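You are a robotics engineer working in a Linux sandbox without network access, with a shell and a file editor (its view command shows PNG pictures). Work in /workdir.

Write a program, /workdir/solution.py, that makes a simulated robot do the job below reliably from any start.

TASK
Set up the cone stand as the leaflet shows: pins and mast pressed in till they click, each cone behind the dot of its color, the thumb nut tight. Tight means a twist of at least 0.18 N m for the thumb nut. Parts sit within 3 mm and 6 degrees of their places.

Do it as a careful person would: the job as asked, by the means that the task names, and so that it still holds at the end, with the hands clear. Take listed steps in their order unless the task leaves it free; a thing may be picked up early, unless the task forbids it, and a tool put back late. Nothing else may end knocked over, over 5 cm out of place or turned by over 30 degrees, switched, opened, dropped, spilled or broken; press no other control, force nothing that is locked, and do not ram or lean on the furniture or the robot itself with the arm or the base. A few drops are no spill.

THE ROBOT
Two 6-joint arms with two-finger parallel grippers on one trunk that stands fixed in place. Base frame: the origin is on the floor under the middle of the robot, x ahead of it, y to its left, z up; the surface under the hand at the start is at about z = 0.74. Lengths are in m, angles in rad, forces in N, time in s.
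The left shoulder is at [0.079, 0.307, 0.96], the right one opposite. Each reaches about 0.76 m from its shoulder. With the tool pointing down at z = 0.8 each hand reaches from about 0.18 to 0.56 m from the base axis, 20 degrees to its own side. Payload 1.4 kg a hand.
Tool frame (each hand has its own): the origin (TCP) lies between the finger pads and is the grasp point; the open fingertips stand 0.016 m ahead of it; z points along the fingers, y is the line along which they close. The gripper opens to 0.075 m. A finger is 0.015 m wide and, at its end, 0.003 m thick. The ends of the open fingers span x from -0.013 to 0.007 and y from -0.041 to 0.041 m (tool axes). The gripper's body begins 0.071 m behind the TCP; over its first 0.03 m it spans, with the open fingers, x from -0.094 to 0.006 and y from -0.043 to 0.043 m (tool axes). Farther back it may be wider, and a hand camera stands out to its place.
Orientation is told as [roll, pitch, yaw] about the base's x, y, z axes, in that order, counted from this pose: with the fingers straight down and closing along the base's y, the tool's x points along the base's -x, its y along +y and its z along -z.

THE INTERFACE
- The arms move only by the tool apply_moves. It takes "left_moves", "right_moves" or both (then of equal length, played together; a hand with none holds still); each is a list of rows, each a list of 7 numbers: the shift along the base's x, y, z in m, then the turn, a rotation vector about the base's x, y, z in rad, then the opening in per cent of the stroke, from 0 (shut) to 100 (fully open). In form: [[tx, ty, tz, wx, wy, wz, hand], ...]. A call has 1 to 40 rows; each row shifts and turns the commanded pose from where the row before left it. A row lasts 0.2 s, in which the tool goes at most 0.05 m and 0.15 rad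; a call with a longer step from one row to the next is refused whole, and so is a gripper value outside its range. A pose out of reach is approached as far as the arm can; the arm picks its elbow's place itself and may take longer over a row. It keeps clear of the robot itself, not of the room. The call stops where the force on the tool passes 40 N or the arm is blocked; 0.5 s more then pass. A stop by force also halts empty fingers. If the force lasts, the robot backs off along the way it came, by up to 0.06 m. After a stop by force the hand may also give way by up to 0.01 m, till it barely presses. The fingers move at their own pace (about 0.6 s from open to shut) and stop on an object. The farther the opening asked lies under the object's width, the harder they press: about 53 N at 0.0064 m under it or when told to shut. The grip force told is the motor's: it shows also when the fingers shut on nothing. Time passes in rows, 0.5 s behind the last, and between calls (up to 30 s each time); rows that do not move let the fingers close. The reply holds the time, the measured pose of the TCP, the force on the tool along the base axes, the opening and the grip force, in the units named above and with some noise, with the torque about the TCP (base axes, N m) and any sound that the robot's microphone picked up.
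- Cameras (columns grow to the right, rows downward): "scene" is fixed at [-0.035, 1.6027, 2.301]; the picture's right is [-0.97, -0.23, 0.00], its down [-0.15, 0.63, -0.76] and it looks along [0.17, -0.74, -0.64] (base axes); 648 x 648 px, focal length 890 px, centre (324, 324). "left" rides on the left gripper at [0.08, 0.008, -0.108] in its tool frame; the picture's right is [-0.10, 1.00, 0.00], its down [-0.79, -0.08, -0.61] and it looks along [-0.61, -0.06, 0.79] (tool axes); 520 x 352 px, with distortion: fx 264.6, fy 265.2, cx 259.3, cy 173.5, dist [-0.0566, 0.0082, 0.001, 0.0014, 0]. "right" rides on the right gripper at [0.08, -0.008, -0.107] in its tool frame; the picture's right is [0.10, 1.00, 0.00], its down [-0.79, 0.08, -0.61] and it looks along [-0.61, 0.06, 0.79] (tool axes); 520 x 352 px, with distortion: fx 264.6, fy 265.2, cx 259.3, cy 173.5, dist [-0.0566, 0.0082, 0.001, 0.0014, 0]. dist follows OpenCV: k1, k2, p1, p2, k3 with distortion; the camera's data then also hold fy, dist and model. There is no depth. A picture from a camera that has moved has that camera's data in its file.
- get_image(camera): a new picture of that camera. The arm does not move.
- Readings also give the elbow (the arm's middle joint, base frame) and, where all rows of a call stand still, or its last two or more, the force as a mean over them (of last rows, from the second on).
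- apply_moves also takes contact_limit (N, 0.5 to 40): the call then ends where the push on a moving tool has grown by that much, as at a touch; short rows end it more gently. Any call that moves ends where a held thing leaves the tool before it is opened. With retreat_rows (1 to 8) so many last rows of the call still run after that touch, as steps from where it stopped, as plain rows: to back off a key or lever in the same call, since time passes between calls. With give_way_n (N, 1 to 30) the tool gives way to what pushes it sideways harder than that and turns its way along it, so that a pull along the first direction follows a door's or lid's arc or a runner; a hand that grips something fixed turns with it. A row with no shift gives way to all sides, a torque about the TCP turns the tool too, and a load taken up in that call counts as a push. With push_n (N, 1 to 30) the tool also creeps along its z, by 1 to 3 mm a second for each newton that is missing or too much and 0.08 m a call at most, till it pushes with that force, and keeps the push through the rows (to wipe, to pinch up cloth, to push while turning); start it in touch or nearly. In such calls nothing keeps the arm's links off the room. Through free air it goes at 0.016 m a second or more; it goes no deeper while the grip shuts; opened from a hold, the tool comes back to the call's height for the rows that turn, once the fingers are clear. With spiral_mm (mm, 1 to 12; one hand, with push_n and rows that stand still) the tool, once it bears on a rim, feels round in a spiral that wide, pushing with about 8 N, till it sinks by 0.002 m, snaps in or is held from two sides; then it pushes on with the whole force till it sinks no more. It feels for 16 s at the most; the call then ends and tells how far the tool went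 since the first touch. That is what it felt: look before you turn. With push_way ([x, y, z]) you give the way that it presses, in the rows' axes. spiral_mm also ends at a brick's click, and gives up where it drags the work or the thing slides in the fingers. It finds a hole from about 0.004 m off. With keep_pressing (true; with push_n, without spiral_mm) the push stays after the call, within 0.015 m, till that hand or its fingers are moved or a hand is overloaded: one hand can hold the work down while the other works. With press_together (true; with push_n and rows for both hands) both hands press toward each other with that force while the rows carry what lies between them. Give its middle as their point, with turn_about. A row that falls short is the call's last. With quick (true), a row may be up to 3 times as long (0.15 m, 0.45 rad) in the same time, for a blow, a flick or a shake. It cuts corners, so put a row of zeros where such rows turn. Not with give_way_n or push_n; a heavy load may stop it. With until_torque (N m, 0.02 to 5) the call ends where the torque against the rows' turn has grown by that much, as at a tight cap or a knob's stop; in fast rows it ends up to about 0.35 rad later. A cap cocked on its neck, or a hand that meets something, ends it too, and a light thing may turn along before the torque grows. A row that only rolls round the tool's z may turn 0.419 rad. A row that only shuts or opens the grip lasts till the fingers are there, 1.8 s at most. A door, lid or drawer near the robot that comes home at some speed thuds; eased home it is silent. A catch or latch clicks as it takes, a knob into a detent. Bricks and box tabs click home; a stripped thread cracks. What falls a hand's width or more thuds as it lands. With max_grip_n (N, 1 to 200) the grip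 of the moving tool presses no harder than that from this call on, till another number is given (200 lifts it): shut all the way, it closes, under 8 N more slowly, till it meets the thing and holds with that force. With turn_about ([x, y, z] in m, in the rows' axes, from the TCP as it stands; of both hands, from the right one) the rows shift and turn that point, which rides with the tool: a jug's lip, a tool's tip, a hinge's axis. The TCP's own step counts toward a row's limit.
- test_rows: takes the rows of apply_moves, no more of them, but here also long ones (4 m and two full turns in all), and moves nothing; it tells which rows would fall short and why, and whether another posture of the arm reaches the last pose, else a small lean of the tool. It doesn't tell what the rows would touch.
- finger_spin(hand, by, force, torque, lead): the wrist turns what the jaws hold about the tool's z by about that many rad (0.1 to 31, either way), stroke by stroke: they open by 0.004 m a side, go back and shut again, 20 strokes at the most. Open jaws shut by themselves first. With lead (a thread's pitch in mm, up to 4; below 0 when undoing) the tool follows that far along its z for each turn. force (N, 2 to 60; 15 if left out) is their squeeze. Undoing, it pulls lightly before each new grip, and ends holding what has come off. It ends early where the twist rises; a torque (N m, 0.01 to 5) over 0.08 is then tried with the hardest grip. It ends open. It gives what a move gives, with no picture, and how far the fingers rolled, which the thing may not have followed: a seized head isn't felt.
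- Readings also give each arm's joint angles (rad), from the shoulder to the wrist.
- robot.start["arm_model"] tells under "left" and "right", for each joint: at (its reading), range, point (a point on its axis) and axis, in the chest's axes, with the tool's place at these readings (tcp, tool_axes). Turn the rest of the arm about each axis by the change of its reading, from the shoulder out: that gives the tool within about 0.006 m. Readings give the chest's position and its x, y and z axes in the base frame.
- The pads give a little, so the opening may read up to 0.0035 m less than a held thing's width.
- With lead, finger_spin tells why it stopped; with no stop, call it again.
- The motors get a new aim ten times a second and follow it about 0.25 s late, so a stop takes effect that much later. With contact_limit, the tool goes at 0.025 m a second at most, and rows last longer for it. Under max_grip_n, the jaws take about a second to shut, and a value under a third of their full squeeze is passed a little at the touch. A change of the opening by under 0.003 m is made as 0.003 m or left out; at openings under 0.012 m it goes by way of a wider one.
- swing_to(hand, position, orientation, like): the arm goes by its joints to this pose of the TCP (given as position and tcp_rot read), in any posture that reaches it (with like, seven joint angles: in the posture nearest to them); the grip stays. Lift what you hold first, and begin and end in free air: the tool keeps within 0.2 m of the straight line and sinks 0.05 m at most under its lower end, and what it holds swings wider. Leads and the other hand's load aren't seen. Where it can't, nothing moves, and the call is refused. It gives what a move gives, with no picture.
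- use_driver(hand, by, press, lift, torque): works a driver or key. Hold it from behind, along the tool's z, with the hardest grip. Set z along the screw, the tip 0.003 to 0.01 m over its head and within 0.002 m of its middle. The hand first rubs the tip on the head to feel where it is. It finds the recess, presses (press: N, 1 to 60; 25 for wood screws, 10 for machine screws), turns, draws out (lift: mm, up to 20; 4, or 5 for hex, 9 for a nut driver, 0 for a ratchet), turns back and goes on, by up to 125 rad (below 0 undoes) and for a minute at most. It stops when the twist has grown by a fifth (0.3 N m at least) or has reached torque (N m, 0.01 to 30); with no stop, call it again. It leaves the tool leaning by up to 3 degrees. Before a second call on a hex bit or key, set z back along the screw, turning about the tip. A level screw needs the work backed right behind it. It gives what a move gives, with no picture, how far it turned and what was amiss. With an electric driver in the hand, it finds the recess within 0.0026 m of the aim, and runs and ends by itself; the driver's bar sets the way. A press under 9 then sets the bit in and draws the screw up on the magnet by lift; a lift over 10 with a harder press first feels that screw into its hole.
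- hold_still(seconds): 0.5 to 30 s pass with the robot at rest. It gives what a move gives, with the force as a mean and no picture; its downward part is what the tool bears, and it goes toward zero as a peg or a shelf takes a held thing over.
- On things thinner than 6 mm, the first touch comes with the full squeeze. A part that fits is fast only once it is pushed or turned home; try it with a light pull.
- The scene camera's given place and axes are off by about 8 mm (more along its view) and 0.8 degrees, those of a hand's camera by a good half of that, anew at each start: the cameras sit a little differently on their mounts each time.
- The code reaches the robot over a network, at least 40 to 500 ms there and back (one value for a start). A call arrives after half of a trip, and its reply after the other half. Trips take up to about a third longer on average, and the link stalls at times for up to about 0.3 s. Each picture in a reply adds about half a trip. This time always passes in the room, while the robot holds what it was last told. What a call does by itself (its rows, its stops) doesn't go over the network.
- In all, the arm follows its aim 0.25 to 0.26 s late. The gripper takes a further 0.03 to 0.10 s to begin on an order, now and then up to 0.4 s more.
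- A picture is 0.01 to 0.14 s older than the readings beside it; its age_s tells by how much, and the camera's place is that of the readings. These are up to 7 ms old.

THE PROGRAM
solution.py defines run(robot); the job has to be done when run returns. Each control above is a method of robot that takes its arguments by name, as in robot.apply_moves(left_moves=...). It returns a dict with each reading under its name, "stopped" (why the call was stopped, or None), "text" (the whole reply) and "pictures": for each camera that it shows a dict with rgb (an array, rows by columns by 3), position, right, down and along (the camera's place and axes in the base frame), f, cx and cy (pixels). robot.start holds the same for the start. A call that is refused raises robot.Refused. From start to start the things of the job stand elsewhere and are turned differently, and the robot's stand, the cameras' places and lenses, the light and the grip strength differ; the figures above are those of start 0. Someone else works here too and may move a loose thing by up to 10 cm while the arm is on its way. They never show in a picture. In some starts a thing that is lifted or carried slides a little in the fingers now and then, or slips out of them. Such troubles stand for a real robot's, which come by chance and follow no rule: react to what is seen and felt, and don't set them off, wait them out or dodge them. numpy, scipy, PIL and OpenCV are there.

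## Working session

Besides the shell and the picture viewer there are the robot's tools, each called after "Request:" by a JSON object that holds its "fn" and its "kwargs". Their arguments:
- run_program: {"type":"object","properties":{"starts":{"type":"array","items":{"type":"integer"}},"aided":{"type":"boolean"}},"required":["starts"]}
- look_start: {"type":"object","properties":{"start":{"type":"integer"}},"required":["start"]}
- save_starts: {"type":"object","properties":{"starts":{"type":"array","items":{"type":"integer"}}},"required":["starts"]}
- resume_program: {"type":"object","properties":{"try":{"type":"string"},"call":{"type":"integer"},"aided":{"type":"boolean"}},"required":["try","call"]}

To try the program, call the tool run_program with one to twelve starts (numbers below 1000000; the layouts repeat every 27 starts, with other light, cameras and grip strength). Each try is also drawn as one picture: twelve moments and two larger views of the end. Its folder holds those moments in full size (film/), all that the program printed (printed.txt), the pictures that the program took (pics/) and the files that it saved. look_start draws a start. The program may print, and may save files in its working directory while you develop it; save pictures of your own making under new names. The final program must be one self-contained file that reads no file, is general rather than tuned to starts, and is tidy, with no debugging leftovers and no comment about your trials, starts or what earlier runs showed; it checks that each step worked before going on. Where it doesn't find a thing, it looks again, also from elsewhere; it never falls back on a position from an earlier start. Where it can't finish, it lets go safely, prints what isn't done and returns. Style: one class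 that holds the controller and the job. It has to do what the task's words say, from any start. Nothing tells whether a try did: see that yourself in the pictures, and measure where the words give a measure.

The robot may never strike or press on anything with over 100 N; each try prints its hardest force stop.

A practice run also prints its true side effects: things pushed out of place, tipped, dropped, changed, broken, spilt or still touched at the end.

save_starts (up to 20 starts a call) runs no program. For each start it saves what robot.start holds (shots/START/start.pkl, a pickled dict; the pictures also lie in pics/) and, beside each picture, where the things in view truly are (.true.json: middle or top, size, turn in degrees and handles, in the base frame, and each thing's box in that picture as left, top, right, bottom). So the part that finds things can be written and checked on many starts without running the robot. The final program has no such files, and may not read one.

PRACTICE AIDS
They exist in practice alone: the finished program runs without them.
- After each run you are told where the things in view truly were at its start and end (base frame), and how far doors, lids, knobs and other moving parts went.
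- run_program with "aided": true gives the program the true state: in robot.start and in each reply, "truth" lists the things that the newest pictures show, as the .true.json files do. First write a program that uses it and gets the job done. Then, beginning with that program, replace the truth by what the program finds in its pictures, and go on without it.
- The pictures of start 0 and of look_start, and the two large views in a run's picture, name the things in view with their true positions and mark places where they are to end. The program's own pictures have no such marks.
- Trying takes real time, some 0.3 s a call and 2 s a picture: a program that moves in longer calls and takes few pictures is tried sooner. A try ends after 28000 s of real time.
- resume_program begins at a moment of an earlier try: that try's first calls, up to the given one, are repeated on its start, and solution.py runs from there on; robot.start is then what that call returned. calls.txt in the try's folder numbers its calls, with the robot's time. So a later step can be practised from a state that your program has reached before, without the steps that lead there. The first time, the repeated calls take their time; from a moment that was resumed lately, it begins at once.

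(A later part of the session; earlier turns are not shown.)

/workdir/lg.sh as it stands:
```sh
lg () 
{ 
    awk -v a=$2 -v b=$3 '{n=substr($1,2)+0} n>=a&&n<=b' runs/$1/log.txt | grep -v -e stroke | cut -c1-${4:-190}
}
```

```bash
cd /workdir; . lg.sh; for k in 43 80; do n=$(grep "DELIVER nut" runs/031_start$k/log.txt | tail -1 | sed 's/^\[\([0-9]*\).*/\1/'); echo == $k; lg 031_start$k $n $((n+62)) 150 | grep -v "wide\|measure\|fit "; done
```

```text
== 43
[611 t1146] DELIVER nut bar [472.5  12.2 939. ] yaw -0.1 tilt 0.0
[612 t1154]   lookouts [array([-197.3, -212.5,   80.8])] 0.69
[615 t1158]     at [ 1.7 -1.1 47.7] ERR [ 0.5 -0.   0.2] tilt 1.2/1
[619 t1163]     at [-1.4 -2.4 14. ] ERR [-0.4  0.6 -0.5] tilt 0.2/0
[622 t1167]     at [ 0.  -0.3 15.4] ERR [ 0.  -0.2 -0.1] tilt 0.4/0
[623 t1169]   press 0 w0.0 aim 7.4 at [ 0.  -1.1 10.3] rot [0.2 0.4 0.1] F [0. 0. 1.]
[624 t1171]   press 0 w0.0 aim 3.5 at [1.3 0.6 8.8] rot [0.1 0.3 0.2] F [-0.5 -0.6  3.7]
[625 t1173]   press 2 w0.8 aim 3.5 at [-1.  -2.2  8.5] rot [ 0.2  0.3 -0.4] F [ 1.  -0.2  4.8]
[626 t1175]   press 3 w1.6 aim 3.5 at [-0.6  0.8  3.8] rot [0.1 0.  0.6] F [-1.1  0.1  4.9]
[628 t1175]     at [-0.   0.2  6. ] ERR [-0.   0.2 -0.5] tilt 0.3/0
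[630 t1182]    >> left hand out of reach, approached as far as the arm can: row 1 (row 1: the arm can't take that pose from this posture; short by 0.0
[631 t1184]     swing -203->-150 h 6.5 Tz -0.11 lag 0.010 open 38.1 [ 5.5  4.7 -9.7]
[632 t1185]     swing -150->-150 h 6.5 Tz -0.04 lag 0.009 open 38.1 [  5.    3.6 -10.2]
[633 t1186]     swing -150->-150 h 6.5 Tz -0.08 lag 0.010 open 38.1 [  5.3   2.8 -10.7]
[634 t1188]     swing -150->-165 h 6.5 Tz 0.15 lag 0.004 open 38.1 [ 4.1  2.2 -9.1]
[635 t1190]     swing -165->-195 h 6.5 Tz 0.19 lag -0.001 open 38.1 [-0.3  1.3 -9.6]
[636 t1191]     swing -195->-225 h 6.5 Tz 0.16 lag 0.000 open 38.1 [ -7.6   4.9 -10.2]
[637 t1193]     swing -225->-255 h 6.5 Tz 0.14 lag 0.018 open 38.1 [ -8.8  12.  -10.6]
[639 t1198]     swing -255->-150 h 6.5 Tz -0.08 lag 0.002 open 38.1 [  7.3  -2.5 -10.6]
[640 t1199]     swing -150->-150 h 6.5 Tz -0.03 lag 0.005 open 38.1 [  8.4  -1.4 -10.8]
[641 t1200]     swing -150->-150 h 6.5 Tz 0.00 lag 0.007 open 38.1 [  7.5  -3.3 -11. ]
[643 t1204]     swing -150->-165 h 6.5 Tz 0.53 lag 0.039 open 24.0 [  8.6   0.1 -10.2]
[645 t1207]     swing -165->-150 h 6.5 Tz -0.10 lag 0.006 open 38.1 [  9.8  -2.2 -10.7]
[646 t1208]     swing -150->-150 h 6.5 Tz -0.16 lag 0.007 open 38.1 [  9.6  -2.7 -10.6]
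[647 t1209]     swing -150->-150 h 6.5 Tz -0.15 lag 0.007 open 38.1 [  9.6  -2.7 -10.6]
[649 t1213]     swing -150->-165 h 6.4 Tz 0.26 lag 0.023 open 24.3 [  8.9  -1.5 -11.3]
[651 t1216]     swing -165->-150 h 6.4 Tz -0.12 lag 0.005 open 38.4 [ 10.1  -5.5 -10.7]
[652 t1217]     swing -150->-150 h 6.4 Tz -0.04 lag 0.014 open 38.4 [ 11.9  -4.3 -10.2]
[653 t1218]     swing -150->-150 h 6.4 Tz -0.02 lag 0.001 open 38.4 [ 10.4  -5.9 -10.1]
[655 t1222]     swing -150->-165 h 6.4 Tz 0.27 lag 0.021 open 24.3 [ 10.   -0.9 -10.6]
[656 t1223]     swing -165->-195 h 6.3 Tz 0.18 lag -0.009 open 24.0 [  8.1  -7.4 -10.3]
[657 t1225]     swing -195->-225 h 6.2 Tz 0.10 lag -0.018 open 24.0 [  4.2 -11.2 -11.5]
[658 t1227]     swing -225->-255 h 6.1 Tz 0.16 lag -0.013 open 24.0 [ -0.4 -11.7 -10.5]
[660 t1232]     swing -255->-150 h 6.1 Tz -1.40 lag -0.216 open 40.8 [-57.1 -36.8 -29.6]
[661 t1233]     swing -150->-150 h 6.1 Tz -1.71 lag -0.210 open 40.8 [-56.2 -35.3 -29.7]
[662 t1235]     swing -150->-150 h 6.1 Tz -1.82 lag -0.205 open 40.8 [-55.3 -34.6 -29.3]
[664 t1240]     swing -150->-255 h 5.8 Tz 1.76 lag 0.215 open 33.0 [ -6.   16.2 -32.7]
[666 t1245]     swing -255->-150 h 5.8 Tz -0.97 lag -0.060 open 39.3 [-25.7   0.3 -31. ]
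[667 t1247]     swing -150->-150 h 5.8 Tz -1.07 lag -0.058 open 39.3 [-25.4   1.3 -31.7]
[668 t1248]     swing -150->-150 h 5.8 Tz -0.98 lag -0.058 open 39.3 [-25.6   1.5 -31.4]
[670 t1251]     swing -150->-165 h 5.8 Tz -0.84 lag -0.055 open 28.8 [-20.8  -0.5 -31.9]
[671 t1253]     swing -165->-195 h 5.7 Tz 0.25 lag 0.062 open 22.8 [-16.8   3.4 -31.7]
[673 t1257]     swing -195->-150 h 5.7 Tz -1.12 lag -0.048 open 40.2 [-18.6  -1.4 -32. ]
== 80
[680 t1204] DELIVER nut bar [458.2 -27.5 939. ] yaw 3.9 tilt 0.0
[681 t1212]   lookouts [array([-168.9, -235.8,   80.8])] 0.68
[684 t1216]     at [-1.6  0.4 48.5] ERR [0.1 0.5 0. ] tilt 1.5/1
[688 t1221]     at [-1.8 -1.5 14.7] ERR [0.3 0.4 0.2] tilt 0.5/1
[693 t1228]     at [-0.7 -0.3 14.5] ERR [ 0.2  0.7 -0. ] tilt 0.2/0
[694 t1229]   press 0 w0.0 aim 6.5 at [-0.1  0.4  7.4] rot [ 0.   0.1 -0.1] F [ 5.6 -5.7  2.8]
[695 t1231]   press 0 w0.0 aim 3.5 at [-0.8 -0.6  3.4] rot [-0.   0.  -0.1] F [ 4.6 -4.7  5.5]
[697 t1231]     at [ 0.1 -0.1  5.8] ERR [-0.  -0.1 -0.7] tilt 0.2/0
[700 t1238]     swing -226->-180 h 6.5 Tz -0.11 lag -0.003 open 38.3 [ 0.4 -0.1  1.7]
[701 t1240]     swing -180->-195 h 6.5 Tz 0.09 lag 0.007 open 38.3 [ 0.5 -0.  -2.3]
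[702 t1241]     swing -195->-232 h 6.5 Tz 0.11 lag 0.004 open 38.3 [ 0.9 -0.3  1.9]
[703 t1243]     swing -232->-270 h 6.5 Tz 0.05 lag 0.005 open 38.3 [ 0.8 -0.1  1.6]
[705 t1247]     swing -270->-180 h 6.5 Tz -0.10 lag -0.000 open 38.3 [ 1.5 -0.   0.1]
[707 t1250]     swing -180->-195 h 6.5 Tz 0.15 lag 0.017 open 24.9 [ 1.5  1.  -0.6]
[708 t1252]     swing -195->-232 h 6.4 Tz 0.08 lag 0.018 open 24.6 [ 0.5  0.9 -2.2]
[709 t1254]     swing -232->-270 h 6.3 Tz 0.17 lag 0.013 open 24.6 [ 1.9  1.6 -0.8]
[711 t1258]     swing -270->-180 h 6.3 Tz -0.07 lag -0.002 open 37.7 [-1.  -1.  -0.3]
[713 t1263]     swing -180->-270 h 6.0 Tz 0.05 lag 0.013 open 24.9 [ 0.6  1.9 -0.9]
[714 t1265]    >> left hand out of reach, approached as far as the arm can: row 1 (row 1: the arm can't take that pose from this posture; short by 0.0
[715 t1268]     swing -270->-180 h 6.0 Tz -2.20 lag -0.229 open 42.3 [-44.8  -5.9 -19.2]
[716 t1270]     swing -180->-180 h 6.0 Tz -2.22 lag -0.217 open 42.6 [-43.9  -5.3 -19.2]
[717 t1270]     swing -180->-180 h 6.0 Tz -2.28 lag -0.209 open 42.6 [-43.8  -5.1 -19.8]
[719 t1276]     swing -180->-270 h 5.8 Tz 1.12 lag 0.170 open 27.3 [ -4.3  12.2 -25.3]
[721 t1280]     swing -270->-180 h 5.8 Tz -0.37 lag 0.044 open 38.6 [ -1.5  22.2 -25.9]
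[722 t1282]     swing -180->-180 h 5.8 Tz -0.16 lag 0.037 open 38.6 [ -2.9  20.8 -25.8]
[723 t1282]     swing -180->-180 h 5.8 Tz -0.08 lag 0.032 open 38.6 [ -3.8  19.  -26.1]
[725 t1285]     swing -180->-195 h 5.7 Tz -0.35 lag 0.010 open 27.3 [ -5.2  21.3 -25.5]
[726 t1287]     swing -195->-232 h 5.6 Tz 0.82 lag 0.111 open 24.1 [ -6.5  21.2 -27.6]
[728 t1291]     swing -232->-180 h 5.6 Tz -0.65 lag 0.018 open 38.9 [  2.5  16.  -30. ]
[729 t1292]     swing -180->-180 h 5.6 Tz -0.49 lag 0.016 open 38.9 [  1.6  15.2 -27.9]
[730 t1293]     swing -180->-180 h 5.6 Tz -0.51 lag 0.013 open 38.9 [  0.9  14.4 -28.8]
[732 t1296]     swing -180->-195 h 5.6 Tz -0.44 lag 0.005 open 28.1 [ -4.4  15.8 -30. ]
[733 t1299]     swing -195->-232 h 5.5 Tz 0.93 lag 0.109 open 24.6 [ -4.2  15.2 -29.8]
[735 t1302]     swing -232->-180 h 5.5 Tz -0.55 lag 0.017 open 39.1 [  1.2  13.7 -26.9]
[736 t1303]     swing -180->-180 h 5.5 Tz -0.49 lag 0.017 open 39.1 [  0.5  12.4 -27.2]
[737 t1304]     swing -180->-180 h 5.5 Tz -0.47 lag 0.018 open 39.1 [  0.7  12.1 -27.1]
[739 t1307]     swing -180->-195 h 5.4 Tz -0.67 lag -0.001 open 27.5 [ -4.7  13.8 -26. ]
[740 t1309]     swing -195->-232 h 5.3 Tz 1.13 lag 0.118 open 24.1 [ -5.   14.4 -26.6]
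[742 t1313]     swing -232->-180 h 5.3 Tz -0.57 lag 0.015 open 38.9 [ -0.4  11.9 -26.5]
```

```bash
cd /workdir; ls; ls runs | tail -30; wc -l src/*.py
```

```text
__pycache__
a2.py
a3.py
a4.py
a5.py
a6.py
cal.pkl
cam.py
dev.py
dump.py
dump.txt
dump2.py
e1.py
e10.py
e11.py
e12.py
e13.py
e14.py
e15.py
e2.py
e3.py
e4.py
e5.py
e6.py
e7.py
e8.py
e9.py
ed.py
kin.py
lg.sh
lib.py
mk.sh
mont.py
off.py
old
pics
runs
shots
shots.py
sm.py
solution.py
src
start0
t1.py
t10.py
t11.py
t12.py
t13.py
t14.py
t15.py
t16.py
t17.py
t18.py
t19.py
t2.py
t20.py
t21.py
t22.py
t23.py
t24.py
t25.py
t26.py
t27.py
t28.py
t29.py
t3.py
t30.py
t31.py
t32.py
t33.py
t34.py
t35.py
t36.py
t37.py
t38.py
t39.py
t4.py
t40.py
t41.py
t42.py
t43.py
t44.py
t5.py
t6.py
t7.py
t8.py
t9.py
v
vw.py
x1.py
x2.py
x3.py
x4.py
x5.py
x6.py
xl.py
028_start3
028_start4
028_start6
028_start7
028_start8
029_start15
030_start27
030_start28
030_start30
030_start31
030_start32
030_start33
030_start35
030_start40
030_start42
030_start46
030_start48
030_start53
031_start29
031_start34
031_start36
031_start37
031_start38
031_start39
031_start41
031_start43
031_start44
031_start58
031_start59
031_start80
   271 src/a_geo.py
   319 src/b_vis.py
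   327 src/c_parts.py
   481 src/d_ctl.py
   261 src/e_see.py
   220 src/f_plan.py
   501 src/g_job.py
  2380 total
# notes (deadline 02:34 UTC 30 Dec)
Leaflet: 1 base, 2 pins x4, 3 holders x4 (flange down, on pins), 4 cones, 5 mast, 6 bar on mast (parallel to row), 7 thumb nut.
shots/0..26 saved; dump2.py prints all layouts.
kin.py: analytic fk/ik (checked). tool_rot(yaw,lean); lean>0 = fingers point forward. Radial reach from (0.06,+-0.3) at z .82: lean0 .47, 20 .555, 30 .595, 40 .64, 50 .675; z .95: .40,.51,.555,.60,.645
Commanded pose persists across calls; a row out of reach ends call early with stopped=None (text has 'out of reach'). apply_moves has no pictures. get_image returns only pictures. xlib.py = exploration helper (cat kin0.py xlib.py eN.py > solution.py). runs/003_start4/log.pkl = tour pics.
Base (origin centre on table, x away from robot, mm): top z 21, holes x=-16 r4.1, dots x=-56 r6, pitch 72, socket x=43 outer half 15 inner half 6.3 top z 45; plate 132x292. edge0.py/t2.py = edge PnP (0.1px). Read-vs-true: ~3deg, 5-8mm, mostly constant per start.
runs/004_start6,11/log.pkl: finger pics (tag finger) + calibration poses (tag cal). Base is loose & may be moved by 'someone' early (start 11: +55mm).
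Joints: backlash-like deadband mrad ~[5,14,11,11,9,8]; decaying dither (8 rows, 1.5x) gives ~0.7mm. Real time ~0.7 s per sim s, 2 starts ran in parallel.
'arm would meet the other arm' also cuts a call short (cmd pose then = where it got to).
```

```bash
cd /workdir; cat src/d_ctl.py
```

```text
# ------------------------------------------------------------------------------- controller

TRUNK = [block(shift(0.08), 0.083, 0.46, 0.0, 0.78, 0.856), block(shift(-0.04), 0, 0, 0.07, 0.85, 1.6),
         *[block(shift(0.06, y), 0, 0, 0.06, 0.85, 1.0) for y in (-0.3, 0.3)]]
CHEST = np.array(list(itertools.product(np.linspace(0, 0.165, 12), np.linspace(-0.46, 0.46, 47), (0.78, 0.858))))
ROW_SHIFT, ROW_TURN = 0.038, 0.115
SIGHT = np.array([-math.sin(19 * DEG), 0, math.cos(19 * DEG)])   # past the fingers, tool axes
# Views from above as the left hand takes them: x, y, yaw and lean (degrees).
HIGH_VIEWS = [(0.37, 0.12, -15, 20), (0.30, 0.05, -80, 6), (0.30, 0.25, -70, 6), (0.30, 0.44, -65, 6),
              (0.40, 0.30, 0, 24), (0.36, 0.47, 15, 16), (0.30, 0.36, 75, 6), (0.30, 0.17, 60, 6)]
MORE_VIEWS = [(0.28, 0.30, 0, 2), (0.29, 0.10, -30, 3), (0.28, 0.52, 60, 8), (0.42, 0.2, 50, 20),
              (0.42, 0.42, -45, 20), (0.33, 0.0, -10, 14)]
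GIVE = 0.35 * MM        # how far the readings sink for each newton that the hand presses with
ORDER = ('pin', 'holder', 'cone', 'mast', 'bar', 'nut')
PITCH, STIFF, TIGHT = 1 * MM, 0.15, 0.26    # of the nut's thread; twists where it bears and where it is tight
PULSE = np.array([0.35, 0.7, 1, 1, 1, 0.5, 0])       # shares of a push, one a row
ATTEMPTS = 8
ROOMY, BARELY = 0.15, 0.01    # eases that are asked for as a rule, and as a last resort
TOOL_DOUBT = spread(*[1.2 * MM] * 3, *[0.004] * 3)   # what the calibration leaves open


class ConeStand:
    """Controls both arms and puts the stand together.  A step that fails raises RuntimeError."""

    def __init__(self, robot):
        self.robot = robot
        self.state = np.zeros(39)     # the errors of both arms, then the base's x, y and yaw
        self.doubt = block_diag(arm_doubt(-1), arm_doubt(1), np.eye(3))
        self.hands = [Record(name=name, side=side, span=slice(18 * k, 18 * k + 18), order=100.0,
                             load=None, mount=None, sample=None, cream=None, lag=JOINT_LAG, sag=np.zeros(6), adrift=False)
                      for k, (name, side) in enumerate((('left', -1), ('right', 1)))]
        self.take_readings(robot.start)
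        for hand in self.hands:
            hand.aim = hand.read
            hand.mount = inverse(hand.read) @ self.given_camera(robot.start['pictures'][hand.name])
        self.colours = None           # of the base's dots from left to right, once it is found
        self.base, self.rack = Part('base'), Part('rack')
        self.socket = Part('socket', parent=self.base, seat=pose(SOCKET * (1, 1, 0) + UP * BASE_TOP))
        self.mast = Part('mast', parent=self.rack, seat=RACK_SEATS['mast'][0])
        self.block, self.bar, self.nut = Part('block', parent=self.rack, seat=self.mast.seat), Part('bar'), Part('nut')
        self.parts = [self.base, self.socket, self.rack, self.block,
                      *[Part('pin', parent=self.rack, seat=seat) for seat in RACK_SEATS['pin']],
                      self.mast, *[Part('cone', colour) for colour in SPOTS if colour != 'dark'], self.bar,
                      *[Part('holder') for _ in range(4)], self.nut]
        self.ceiling = TABLE + 0.2    # all that is not yet surveyed is taken to be lower than this
        self.bare = self.tray = None  # maps of the ground
        self.clutter, self.rims = [], []
        self.places = []
        self.least = ROOMY            # the least ease that a plan has to have
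        self.failures = []            # hands and poses of grasps that have failed
        self.clicked, self.stops, self.pulls = False, 0, 0

    def note(self, *words):
        pass

    # ---- readings and commands

    def take_readings(self, reply):
        for hand in self.hands:
            rotation = Rotation.from_euler('xyz', reply[hand.name + '_tcp_rot']).as_matrix()
            hand.read = pose(reply[hand.name + '_position'], rotation @ FINGERS_DOWN)
            hand.q = np.delete(reply[hand.name + '_joint angles'], 2)
            hand.opening = reply[hand.name + '_opening']
            hand.force = np.array(reply[hand.name + '_ft_force'])
            hand.torque = np.array(reply[hand.name + '_ft_torque'])

    @staticmethod
    def given_camera(picture):
        axes = np.c_[picture['right'], picture['down'], picture['along']]
        return pose(picture['position'], Rotation.from_matrix(axes).as_matrix())

    def other(self, hand):
        return self.hands[hand is self.hands[0]]

    def tool(self, hand, q=None):
        """The tool's true pose, now or at given joint readings."""
        return true_tool(hand.side, self.state[hand.span], hand.q if q is None else q)

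    def joints(self, hand, tool):
        return read_joints(hand.side, self.state[hand.span], tool)

    def joints_for(self, hand, tool):
        q = self.joints(hand, tool)
        if joint_room(q) < -0.035:
            raise RuntimeError(f'a pose is out of the {hand.name} arm\'s reach')
        return q

    def send(self, hand, path, quick=False):
        """Commands a row for each set of joint angles, or more where the step would be too long.

        Returns why the arm was stopped, or None.
        """
        aims = [hand.aim]
        for q in path:
            step = gap(aims[-1], forward(hand.side, np.clip(q, JOINT_LOW + 0.003, JOINT_HIGH - 0.003))[0])
            count = int(max(norm(step[:3]) / 0.049, norm(step[3:]) / 0.148) / (3 if quick else 1)) + 1
            aims += [aims[-1] @ nudge(step * (k + 1) / count) for k in range(count)]
        rows = [[*(place_of(b) - place_of(a)).tolist(), *turn_of(b @ inverse(a)).tolist(), float(hand.order)]
                for a, b in zip(aims, aims[1:])]
        for first in range(0, len(rows), 40):
            stop = self.apply(hand, rows[first:first + 40], aims[min(first + 40, len(rows))], quick=quick)
            if stop:
                return stop
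        return None

    def apply(self, hand, rows, aim, **options):
        return self.digest(self.robot.apply_moves(**{hand.name + '_moves': rows}, **options), hand, aim)

    def digest(self, reply, hand, aim):
        """Takes in a move's reply, and returns why it was stopped or None.  A stop resets both arms' aims."""
        self.take_readings(reply)
        self.listen(reply)
        stops = max([self.stops, *map(int, re.findall(r'stops so far: (\d+)', reply['text']))])
        short = 'out of reach' in reply['text']
        hand.aim = aim
        for each in self.hands if reply['stopped'] or stops > self.stops else [hand] * short:
            each.aim, each.adrift = each.read, True
        self.stops = stops
        return reply['stopped'] or ('out of reach' if short else None)

    def listen(self, reply):
        """Keeps track of whether a part has clicked in, and not popped out again."""
        for row in reply['text'].split('\n'):
            for sound in re.findall('snap|click|pop', row) if row.startswith('heard') else ():
                self.clicked = sound != 'pop'

    def stay(self, hand, rows=1, **options):
        self.apply(hand, [[0.0] * 6 + [float(hand.order)]] * rows, hand.aim, **options)

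    def open_to(self, hand, width):
        hand.order = 100 * min(1.0, width / STROKE)
        self.stay(hand)

    def shut(self, hand, force):
        hand.order = 0.0
        self.stay(hand, 3, max_grip_n=force)

    def aimed_joints(self, hand):
        q = backward(hand.side, hand.aim)
        return hand.q if q is None else q

    def leg(self, hand, start, end, pace=1.0):
        """Joint angles, one set a row, along a straight line in joint space."""
        frames = [forward(hand.side, q)[0] for q in np.linspace(start, end, 9)]
        steps = np.array([gap(a, b) for a, b in zip(frames, frames[1:])])
        rows = 8 * max(norm(steps[:, :3]).max() / ROW_SHIFT, norm(steps[:, 3:]).max() / ROW_TURN)
        return list(np.linspace(start, end, int(rows / pace) + 2)[1:])

    def straight(self, hand, start, end, step):
        """Joint angles, one set a row, along a straight line of the tool."""
        move, twist = place_of(end) - place_of(start), turn_of(end @ inverse(start))
        count = int(max(norm(move) / step, norm(twist) / (3 * step))) + 1
        return [self.joints_for(hand, pose(place_of(start) + share * move, turn(share * twist) @ start[:3, :3]))
                for share in np.linspace(0, 1, count + 1)[1:]]

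    def droop(self, hand, q):
        """How far the joints hang behind their command, by the arm's own sag and by its load."""
        if hand.load is None:
            return hand.sag
        return hand.sag + lead_for(hand.side, q, place_of(forward(hand.side, q)[0]), UP * GRIPS[hand.load.kind].weight)

    def follow(self, hand, path, pushes=None, quick=False):
        """Takes the joints along a path, with the command ahead of them by their lag and their droop.

        Both are learnt in free air.  In touch with something, pushes gives each row's further lead.
        """
        lead, aims = np.clip(self.aimed_joints(hand) - hand.q - self.droop(hand, hand.q), -hand.lag, hand.lag), []
        for before, q in zip([hand.q] + path, path):
            lead = np.clip(lead + 8 * (q - before), -hand.lag, hand.lag)
            aims.append(q + lead + self.droop(hand, q))
        distance = norm(path[-1] - hand.q)
        stop = self.send(hand, aims if pushes is None else np.add(aims, pushes), quick)
        self.check_hold(hand)
        if pushes is None:
            if stop:
                raise RuntimeError(f'the {hand.name} arm was stopped ({stop})')
            miss = np.clip(path[-1] - hand.q, -0.03, 0.03) * (abs(lead) == hand.lag)
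            hand.sag = np.clip(hand.sag + (0.7 if distance > 0.4 else 0.5) * miss, -0.05, 0.05)
            hand.lag = np.clip(hand.lag + 0.1 * miss * np.sign(lead), 0.5 * JOINT_LAG, 1.6 * JOINT_LAG)

    def slide(self, hand, goal, step=0.012):
        """Moves the tool straight to a pose in free air."""
        self.follow(hand, self.straight(hand, self.tool(hand), goal, step))

    def stroke(self, hand, goal):
        """Lifts the tool and lowers it to a pose, every joint from the same side each time."""
        q, top = self.joints_for(hand, goal), shift(z=0.007) @ goal
        way = self.joints_for(hand, top) - q
        way = np.where(abs(way) > 0.004, np.sign(way), 1) * np.maximum(abs(way), 0.008)
        rise = shift(z=max(0.0, top[2, 3] - self.tool(hand)[2, 3])) @ self.tool(hand)
        self.follow(hand, self.straight(hand, self.tool(hand), rise, 0.006) + self.straight(hand, rise, top, 0.012)[:-1]
                    + [q + share * way for share in (1, 1, 0.6, 0.25, 0)])

    def bear(self, hand, goal, point, forces, wiggle=0.0, quick=False):
        """Moves toward a pose while a point in the tool's frame pushes with one force a row."""
        path = self.straight(hand, self.tool(hand), goal, 0.006)
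        path += path[-1:] * (len(forces) - len(path))
        forces = [forces[0]] * (len(path) - len(forces)) + list(forces)
        self.follow(hand, path, [lead_for(hand.side, path[-1], carry(goal, point), force)
                                 + wiggle * hand.lag * (1, 1, -1, 1, 1, 1) * (-1) ** k * (k < len(path) - 1)
                                 for k, force in enumerate(forces)], quick)

    # ---- paths

    def part_blocks(self, without=()):
        """All parts that are known and not held."""
        return [piece for part in self.parts if part.frame is not None and part.hand is None
                and part not in without for piece in blocks_of(part)]

    def blocks(self, without=()):
        return TRUNK + self.clutter + self.part_blocks(without)

    def gauge(self, hand, others=None):
        """A function that tells the room round an arm at given joint angles.

        It counts the table, all known things, and the other arm now or at other joint angles.
        """
        other = self.other(hand)
        others = [other.q] if others is None else others
        blocks = np.array(self.blocks() + [floor(self.ceiling)])
        body = np.vstack([self.balls(other, q) for q in others])
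        limbs = np.vstack([limb_balls(other.side, q) for q in others])

        def room(q):
            balls = self.balls(hand, q)
            return min(clearance(balls, blocks), apart(balls, body), apart(limb_balls(hand.side, q), limbs))

        return room

    def balls(self, hand, q, opening=None, load=True):
        """Balls that fill the hand, its load and the forearm; the fingers come first."""
        errors = self.state[hand.span]
        flange, places, _ = forward(hand.side, q + joint_errors(errors, q))
        own = hand_balls(hand.opening if opening is None else opening)
        if load and hand.load is not None:
            own = np.vstack([own, balls_at(hand.load.grip, BALLS[hand.load.kind])])
        arm = np.c_[np.linspace(places[2], places[3], 5), np.full(5, 0.045)]
        return np.vstack([balls_at(flange @ nudge(errors[9:15]), own), arm]) + (*errors[15:], 0)

    def route(self, hand, start, goal):
        """Joint-space corners of a path that keeps clear of all known things, or None."""
        room_at = self.gauge(hand)
        ends = [(self.balls(hand, q), room_at(q)) for q in (start, goal)]

        def travelled(a, b):
            return norm(a[:, :3] - b[:, :3]).max()

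        def clear(a, b):
            count = int(travelled(self.balls(hand, a), self.balls(hand, b)) / 0.015) + 2
            for share in sorted(np.linspace(0, 1, count), key=lambda s: abs(s - 0.5)):
                balls = self.balls(hand, a + share * (b - a))
                need = min(0.025, *[room - 0.002 + 0.1 * travelled(balls, end) for end, room in ends])
                if room_at(a + share * (b - a)) < need:
                    return False
            return True

        def ways_out(q):
            tool = self.tool(hand, q)
            outward = unit((place_of(tool) - shoulder(hand.side)) * (1, 1, 0))
            corners = [self.joints(hand, pose(place_of(tool) + up * UP - back * outward,
                                              turn(lean * np.cross(outward, UP)) @ tool[:3, :3]))
                       for up in (0.04, 0.09, 0.15, 0.22) for back in (-0.06, 0.0, 0.05, 0.12)
                       for lean in (0.0, 0.4)]
            return [q] + [c for c in corners if joint_room(c) > 0.03 and clear(q, c)]

        if clear(start, goal):
            return [goal]
        pairs = [(a, b) for ups in [ways_out(goal)] for a in ways_out(start) for b in ups]
        for a, b in sorted(pairs, key=lambda p: norm(p[0] - start) + norm(p[1] - p[0]) + norm(goal - p[1])):
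            if clear(a, b):
                return [q for q in (a, b) if q is not start and q is not goal] + [goal]
        return None

    def travel(self, hand, goal):
        """Takes the tool to a pose through free air, by way of its rest if there is no shorter path."""
        end, rest = self.joints_for(hand, goal), self.joints_for(hand, rest_pose(hand.side))
        corners, path = self.route(hand, hand.q, end), []
        if corners is None:
            legs = self.route(hand, hand.q, rest), self.route(hand, rest, end)
            if None in legs:
                raise RuntimeError(f'no clear path for the {hand.name} arm')
            corners = legs[0] + legs[1]
        for a, b in zip([hand.q] + corners, corners):
            path += self.leg(hand, a, b, 0.85 if hand.load else 1.0) + [b]
        self.follow(hand, path)
        if hand.adrift:
            self.anchor(hand, end)

    def anchor(self, hand, q):
        """After a stop the commanded pose is only roughly known.  In free air, this sets it anew."""
        aim = forward(hand.side, q + self.droop(hand, q) - hand.sag)[0]
        angles = Rotation.from_matrix(aim[:3, :3] @ FINGERS_DOWN).as_euler('xyz')
        try:
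            reply = self.robot.swing_to(hand=hand.name, position=place_of(aim).tolist(), orientation=angles.tolist(),
                                        like=np.insert(q, 2, 0).tolist())
        except self.robot.Refused:
            return
        hand.sag, hand.adrift = np.zeros(6), False
        self.digest(reply, hand, aim)

    def park(self, hand):
        """Takes a hand out of the way, and opens it if it is empty."""
        if norm(place_of(self.tool(hand) - rest_pose(hand.side))) > 0.04:
            self.travel(hand, rest_pose(hand.side))
        if hand.load is None and hand.order < 100:
            self.open_to(hand, STROKE)

    # ---- cameras and calibration

    def look(self, hand):
        """A picture of a hand's camera, with the chest and the grippers marked as hiding what is behind them."""
        reply = self.robot.get_image(camera=hand.name)
        self.listen(reply)
        shot = make_shot(reply['pictures'][hand.name], self.tool(hand) @ hand.mount)
        other = self.other(hand)
        shot.hand, shot.q, shot.opening, shot.other = hand, hand.q, hand.opening, (other, other.q, other.opening)
        self.mark_gripper(shot)
        return shot

    def mark_gripper(self, shot):
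        shot.camera = self.tool(shot.hand, shot.q) @ shot.hand.mount
        shot.hidden[:] = 0
        chest = carry(inverse(shot.camera), CHEST)
        ahead = abs(chest[:, :2]).max(1) < 1.6 * chest[:, 2]
        if ahead.any():
            cover(shot.hidden, shot, CHEST[ahead])
        for hand, q, opening in ((shot.hand, shot.q, shot.opening), shot.other):
            for piece in gripper_pieces(opening):
                corners = carry(self.tool(hand, q), piece)
                if hand is shot.hand or carry(inverse(shot.camera), corners)[:, 2].min() > 0.03:
                    cover(shot.hidden, shot, corners)

    def tie_camera(self, shot):
        """Finds the open fingers in a picture and so the camera's place on the hand."""
        hand, outline = shot.hand, finger_outline(shot.hand.side)
        view = shot, np.zeros_like(shot.hidden)
        start = best_shift([view], [self.tool(hand, shot.q)], outline, grid(MM, 0.015, 0.015, 0.015))
        fit = fit_outline(view, outline, start, spread(*[0.005] * 3, *[0.006] * 3))
        if fit.share > 0.7:
            hand.mount, hand.sample = inverse(fit.frame) @ shot.camera, shot
            self.mark_gripper(shot)

    def put(self, part, frame):
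        """Notes where a part is, and with it all that sits in it."""
        part.frame = frame
        if frame is not None:
            part.last = place_of(frame)
        for child in self.parts:
            if child.parent is part:
                self.put(child, None if frame is None else frame @ child.seat)

    def lodge(self, part, place, height):
        """Notes that a part rests at a place, so far above its seat."""
        part.parent, part.seat = place.parent, place.seat @ shift(z=height)
        self.put(part, place_frame(place) @ shift(z=height))

    def forget(self, part):
        """Notes that a part, or the rack that holds it, is not where it was."""
        if part.parent is self.rack:
            part = self.rack
        self.put(part, part.frame)
        self.put(part, None)
        part.parent = part.place = None
        part.done = False

    def masked(self, shot, subject=None):
        """The shot's mask with the known parts added that may hide the subject (None: any)."""
        hidden, eye = shot.hidden.copy(), place_of(shot.camera)
        loose = subject is not None and not subject.hand and subject.parent in (None, self.rack)
        for part in self.parts:
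            if part.frame is None or part is subject or part in (self.base, self.socket) and not loose:
                continue
            frame = self.tool(part.hand) @ part.grip if part.hand else part.frame
            corners = carry(frame, HULLS[part.kind])
            if subject is not None and not part.hand and part.parent is not subject and (
                    corners[:, 2].max() < subject.frame[2, 3] + 0.008 or part is subject.parent
                    or norm(frame[:2, 3] - eye[:2]) > norm(subject.frame[:2, 3] - eye[:2]) - 0.01):
                continue
            if carry(inverse(shot.camera), corners)[:, 2].min() > 0.01:
                cover(hidden, shot, corners, 3)
        return hidden

    def see_base(self, shot):
        """The base's pose as this picture shows it, or None.  It also improves the calibration."""
        view, fit = (shot, self.masked(shot)), None
        if self.colours:
            start = best_shift([view], [self.base.frame], base_outline, grid(MM, 0.008, 0.008, 0))
            fit = fit_outline(view, base_outline, start, spread(0.004, 0.004, 0.002, 0.006, 0.006, 0.02))
        if fit is None or fit.share < 0.75 or fit.hits < 60:
            found = find_base(shot, self.colours)
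            if found is None:
                return None
            if self.colours is None:
                self.state[-3:] = *found.frame[:2, 3], heading(found.frame)
            fit = fit_outline(view, base_outline, found.frame, spread(*[0.008] * 3, *[0.03] * 3))
            if fit.share < 0.65 or fit.hits < 60:
                return None
            self.colours = found.colours
        seen = inverse(shot.camera) @ fit.frame
        self.learn(shot, seen, fit.doubt)
        self.mark_gripper(shot)
        pixels = project(shot, carry(shot.camera @ seen, PLAIN))
        plain = in_view(shot, pixels, view[1])
        if plain.sum() > 8:
            cream = np.median(sample(shot.smooth, pixels)[plain], 0)
            shot.hand.cream = cream if shot.hand.cream is None else 0.8 * shot.hand.cream + 0.2 * cream
        return shot.camera @ seen

    def learn(self, shot, seen, noise):
        """Kalman update of the arm's errors and the base's place from one sight of the base."""
        hand = shot.hand

        def miss(state):
            camera = true_tool(hand.side, state[hand.span], shot.q) @ hand.mount
            return gap(seen, inverse(camera) @ on_table(*state[-3:]))

        lever = transport(inverse(hand.mount @ seen))
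        noise = 3 * noise + lever @ spread(*[0.7 * MM] * 3, *[0.003] * 3) @ lever.T
        for drift in (0.1 * MM, 0.05):
            doubt = self.doubt + spread(*[0] * 36, drift, drift, 5 * drift)
            state = self.state
            for _ in range(3):
                off = miss(state)
                slopes = np.array([miss(state + 1e-5 * axis) - off for axis in np.eye(39)]).T / 1e-5
                surprise = off + slopes @ (self.state - state)
                weight = np.linalg.inv(slopes @ doubt @ slopes.T + noise)
                gain = doubt @ slopes.T @ weight
                state = self.state - gain @ surprise
            if surprise @ weight @ surprise < 25:
                self.state, self.doubt = state, doubt - gain @ slopes @ doubt
                break
        self.put(self.base, on_table(*self.state[-3:]))

    def view_poses(self, hand, target, distances, leans, turns, others=None):
        """Clear and reachable tool poses whose camera sees the target past the fingers."""
        room_at, away = self.gauge(hand, others), target - shoulder(hand.side)
        for distance, lean, angle in itertools.product(distances, leans, turns):
            tool = hand_pose(target, math.atan2(away[1], away[0]) + angle * DEG, lean * DEG)
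            tool = tool @ pose(-place_of(hand.mount) - distance * SIGHT)
            q = self.joints(hand, tool)
            if joint_room(q) > 0.06 and room_at(q) > 0.025:
                yield tool

    def foresee(self, hand, tool, others):
        """A shot from a pose, only to tell what the fingers and the other hand at given joint angles would hide."""
        shot, other = copy.copy(hand.sample), self.other(hand)
        shot.hand, shot.q, shot.opening, shot.other = hand, self.joints(hand, tool), STROKE, (other, others, other.opening)
        shot.hidden = shot.hidden.copy()
        self.mark_gripper(shot)
        return shot

    def high_view(self, hand, x, y, yaw, lean):
        """A picture from above everything; y and yaw are given as for the left hand."""
        self.travel(hand, hand_pose((x, -hand.side * y, 1.0), -hand.side * yaw * DEG, lean * DEG))
        return self.look(hand)

    def seek_base(self, hand):
        """Looks for the base from above; at first this also ties the camera to the open fingers."""
        self.park(self.other(hand))
        for view in ((0.34, 0.1, -20, 12), (0.28, 0.1, -20, 2), (0.37, 0.1, -20, 24), (0.35, 0.0, -20, 16),
                     (0.27, 0.0, -10, 8), (0.3, 0.2, -45, 10)):
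            shot = self.high_view(hand, *view)
            if hand.sample is None:
                self.tie_camera(shot)
            if hand.sample and self.see_base(shot) is not None:
                return
        raise RuntimeError(f'the {hand.name} camera does not find the base')

    def calibrate(self, hand, distances, count):
        """Looks at the base from several sides, and returns the shots."""
        views = [(tool, self.joints(hand, tool)) for tool in self.view_poses(
            hand, carry(self.base.frame, (-0.01, 0, BASE_TOP)), distances, (-5, 8, 20, 32), range(-60, 61, 20))]
        shots, used = [], []
        while views and len(shots) < count and len(used) < 2 * count:
            used.append(hand.q)
            self.travel(hand, max(views, key=lambda view: norm(np.array(used) - view[1]).min())[0])
            shot = self.look(hand)
            if self.see_base(shot) is not None:
                shots.append(shot)
        return shots
```

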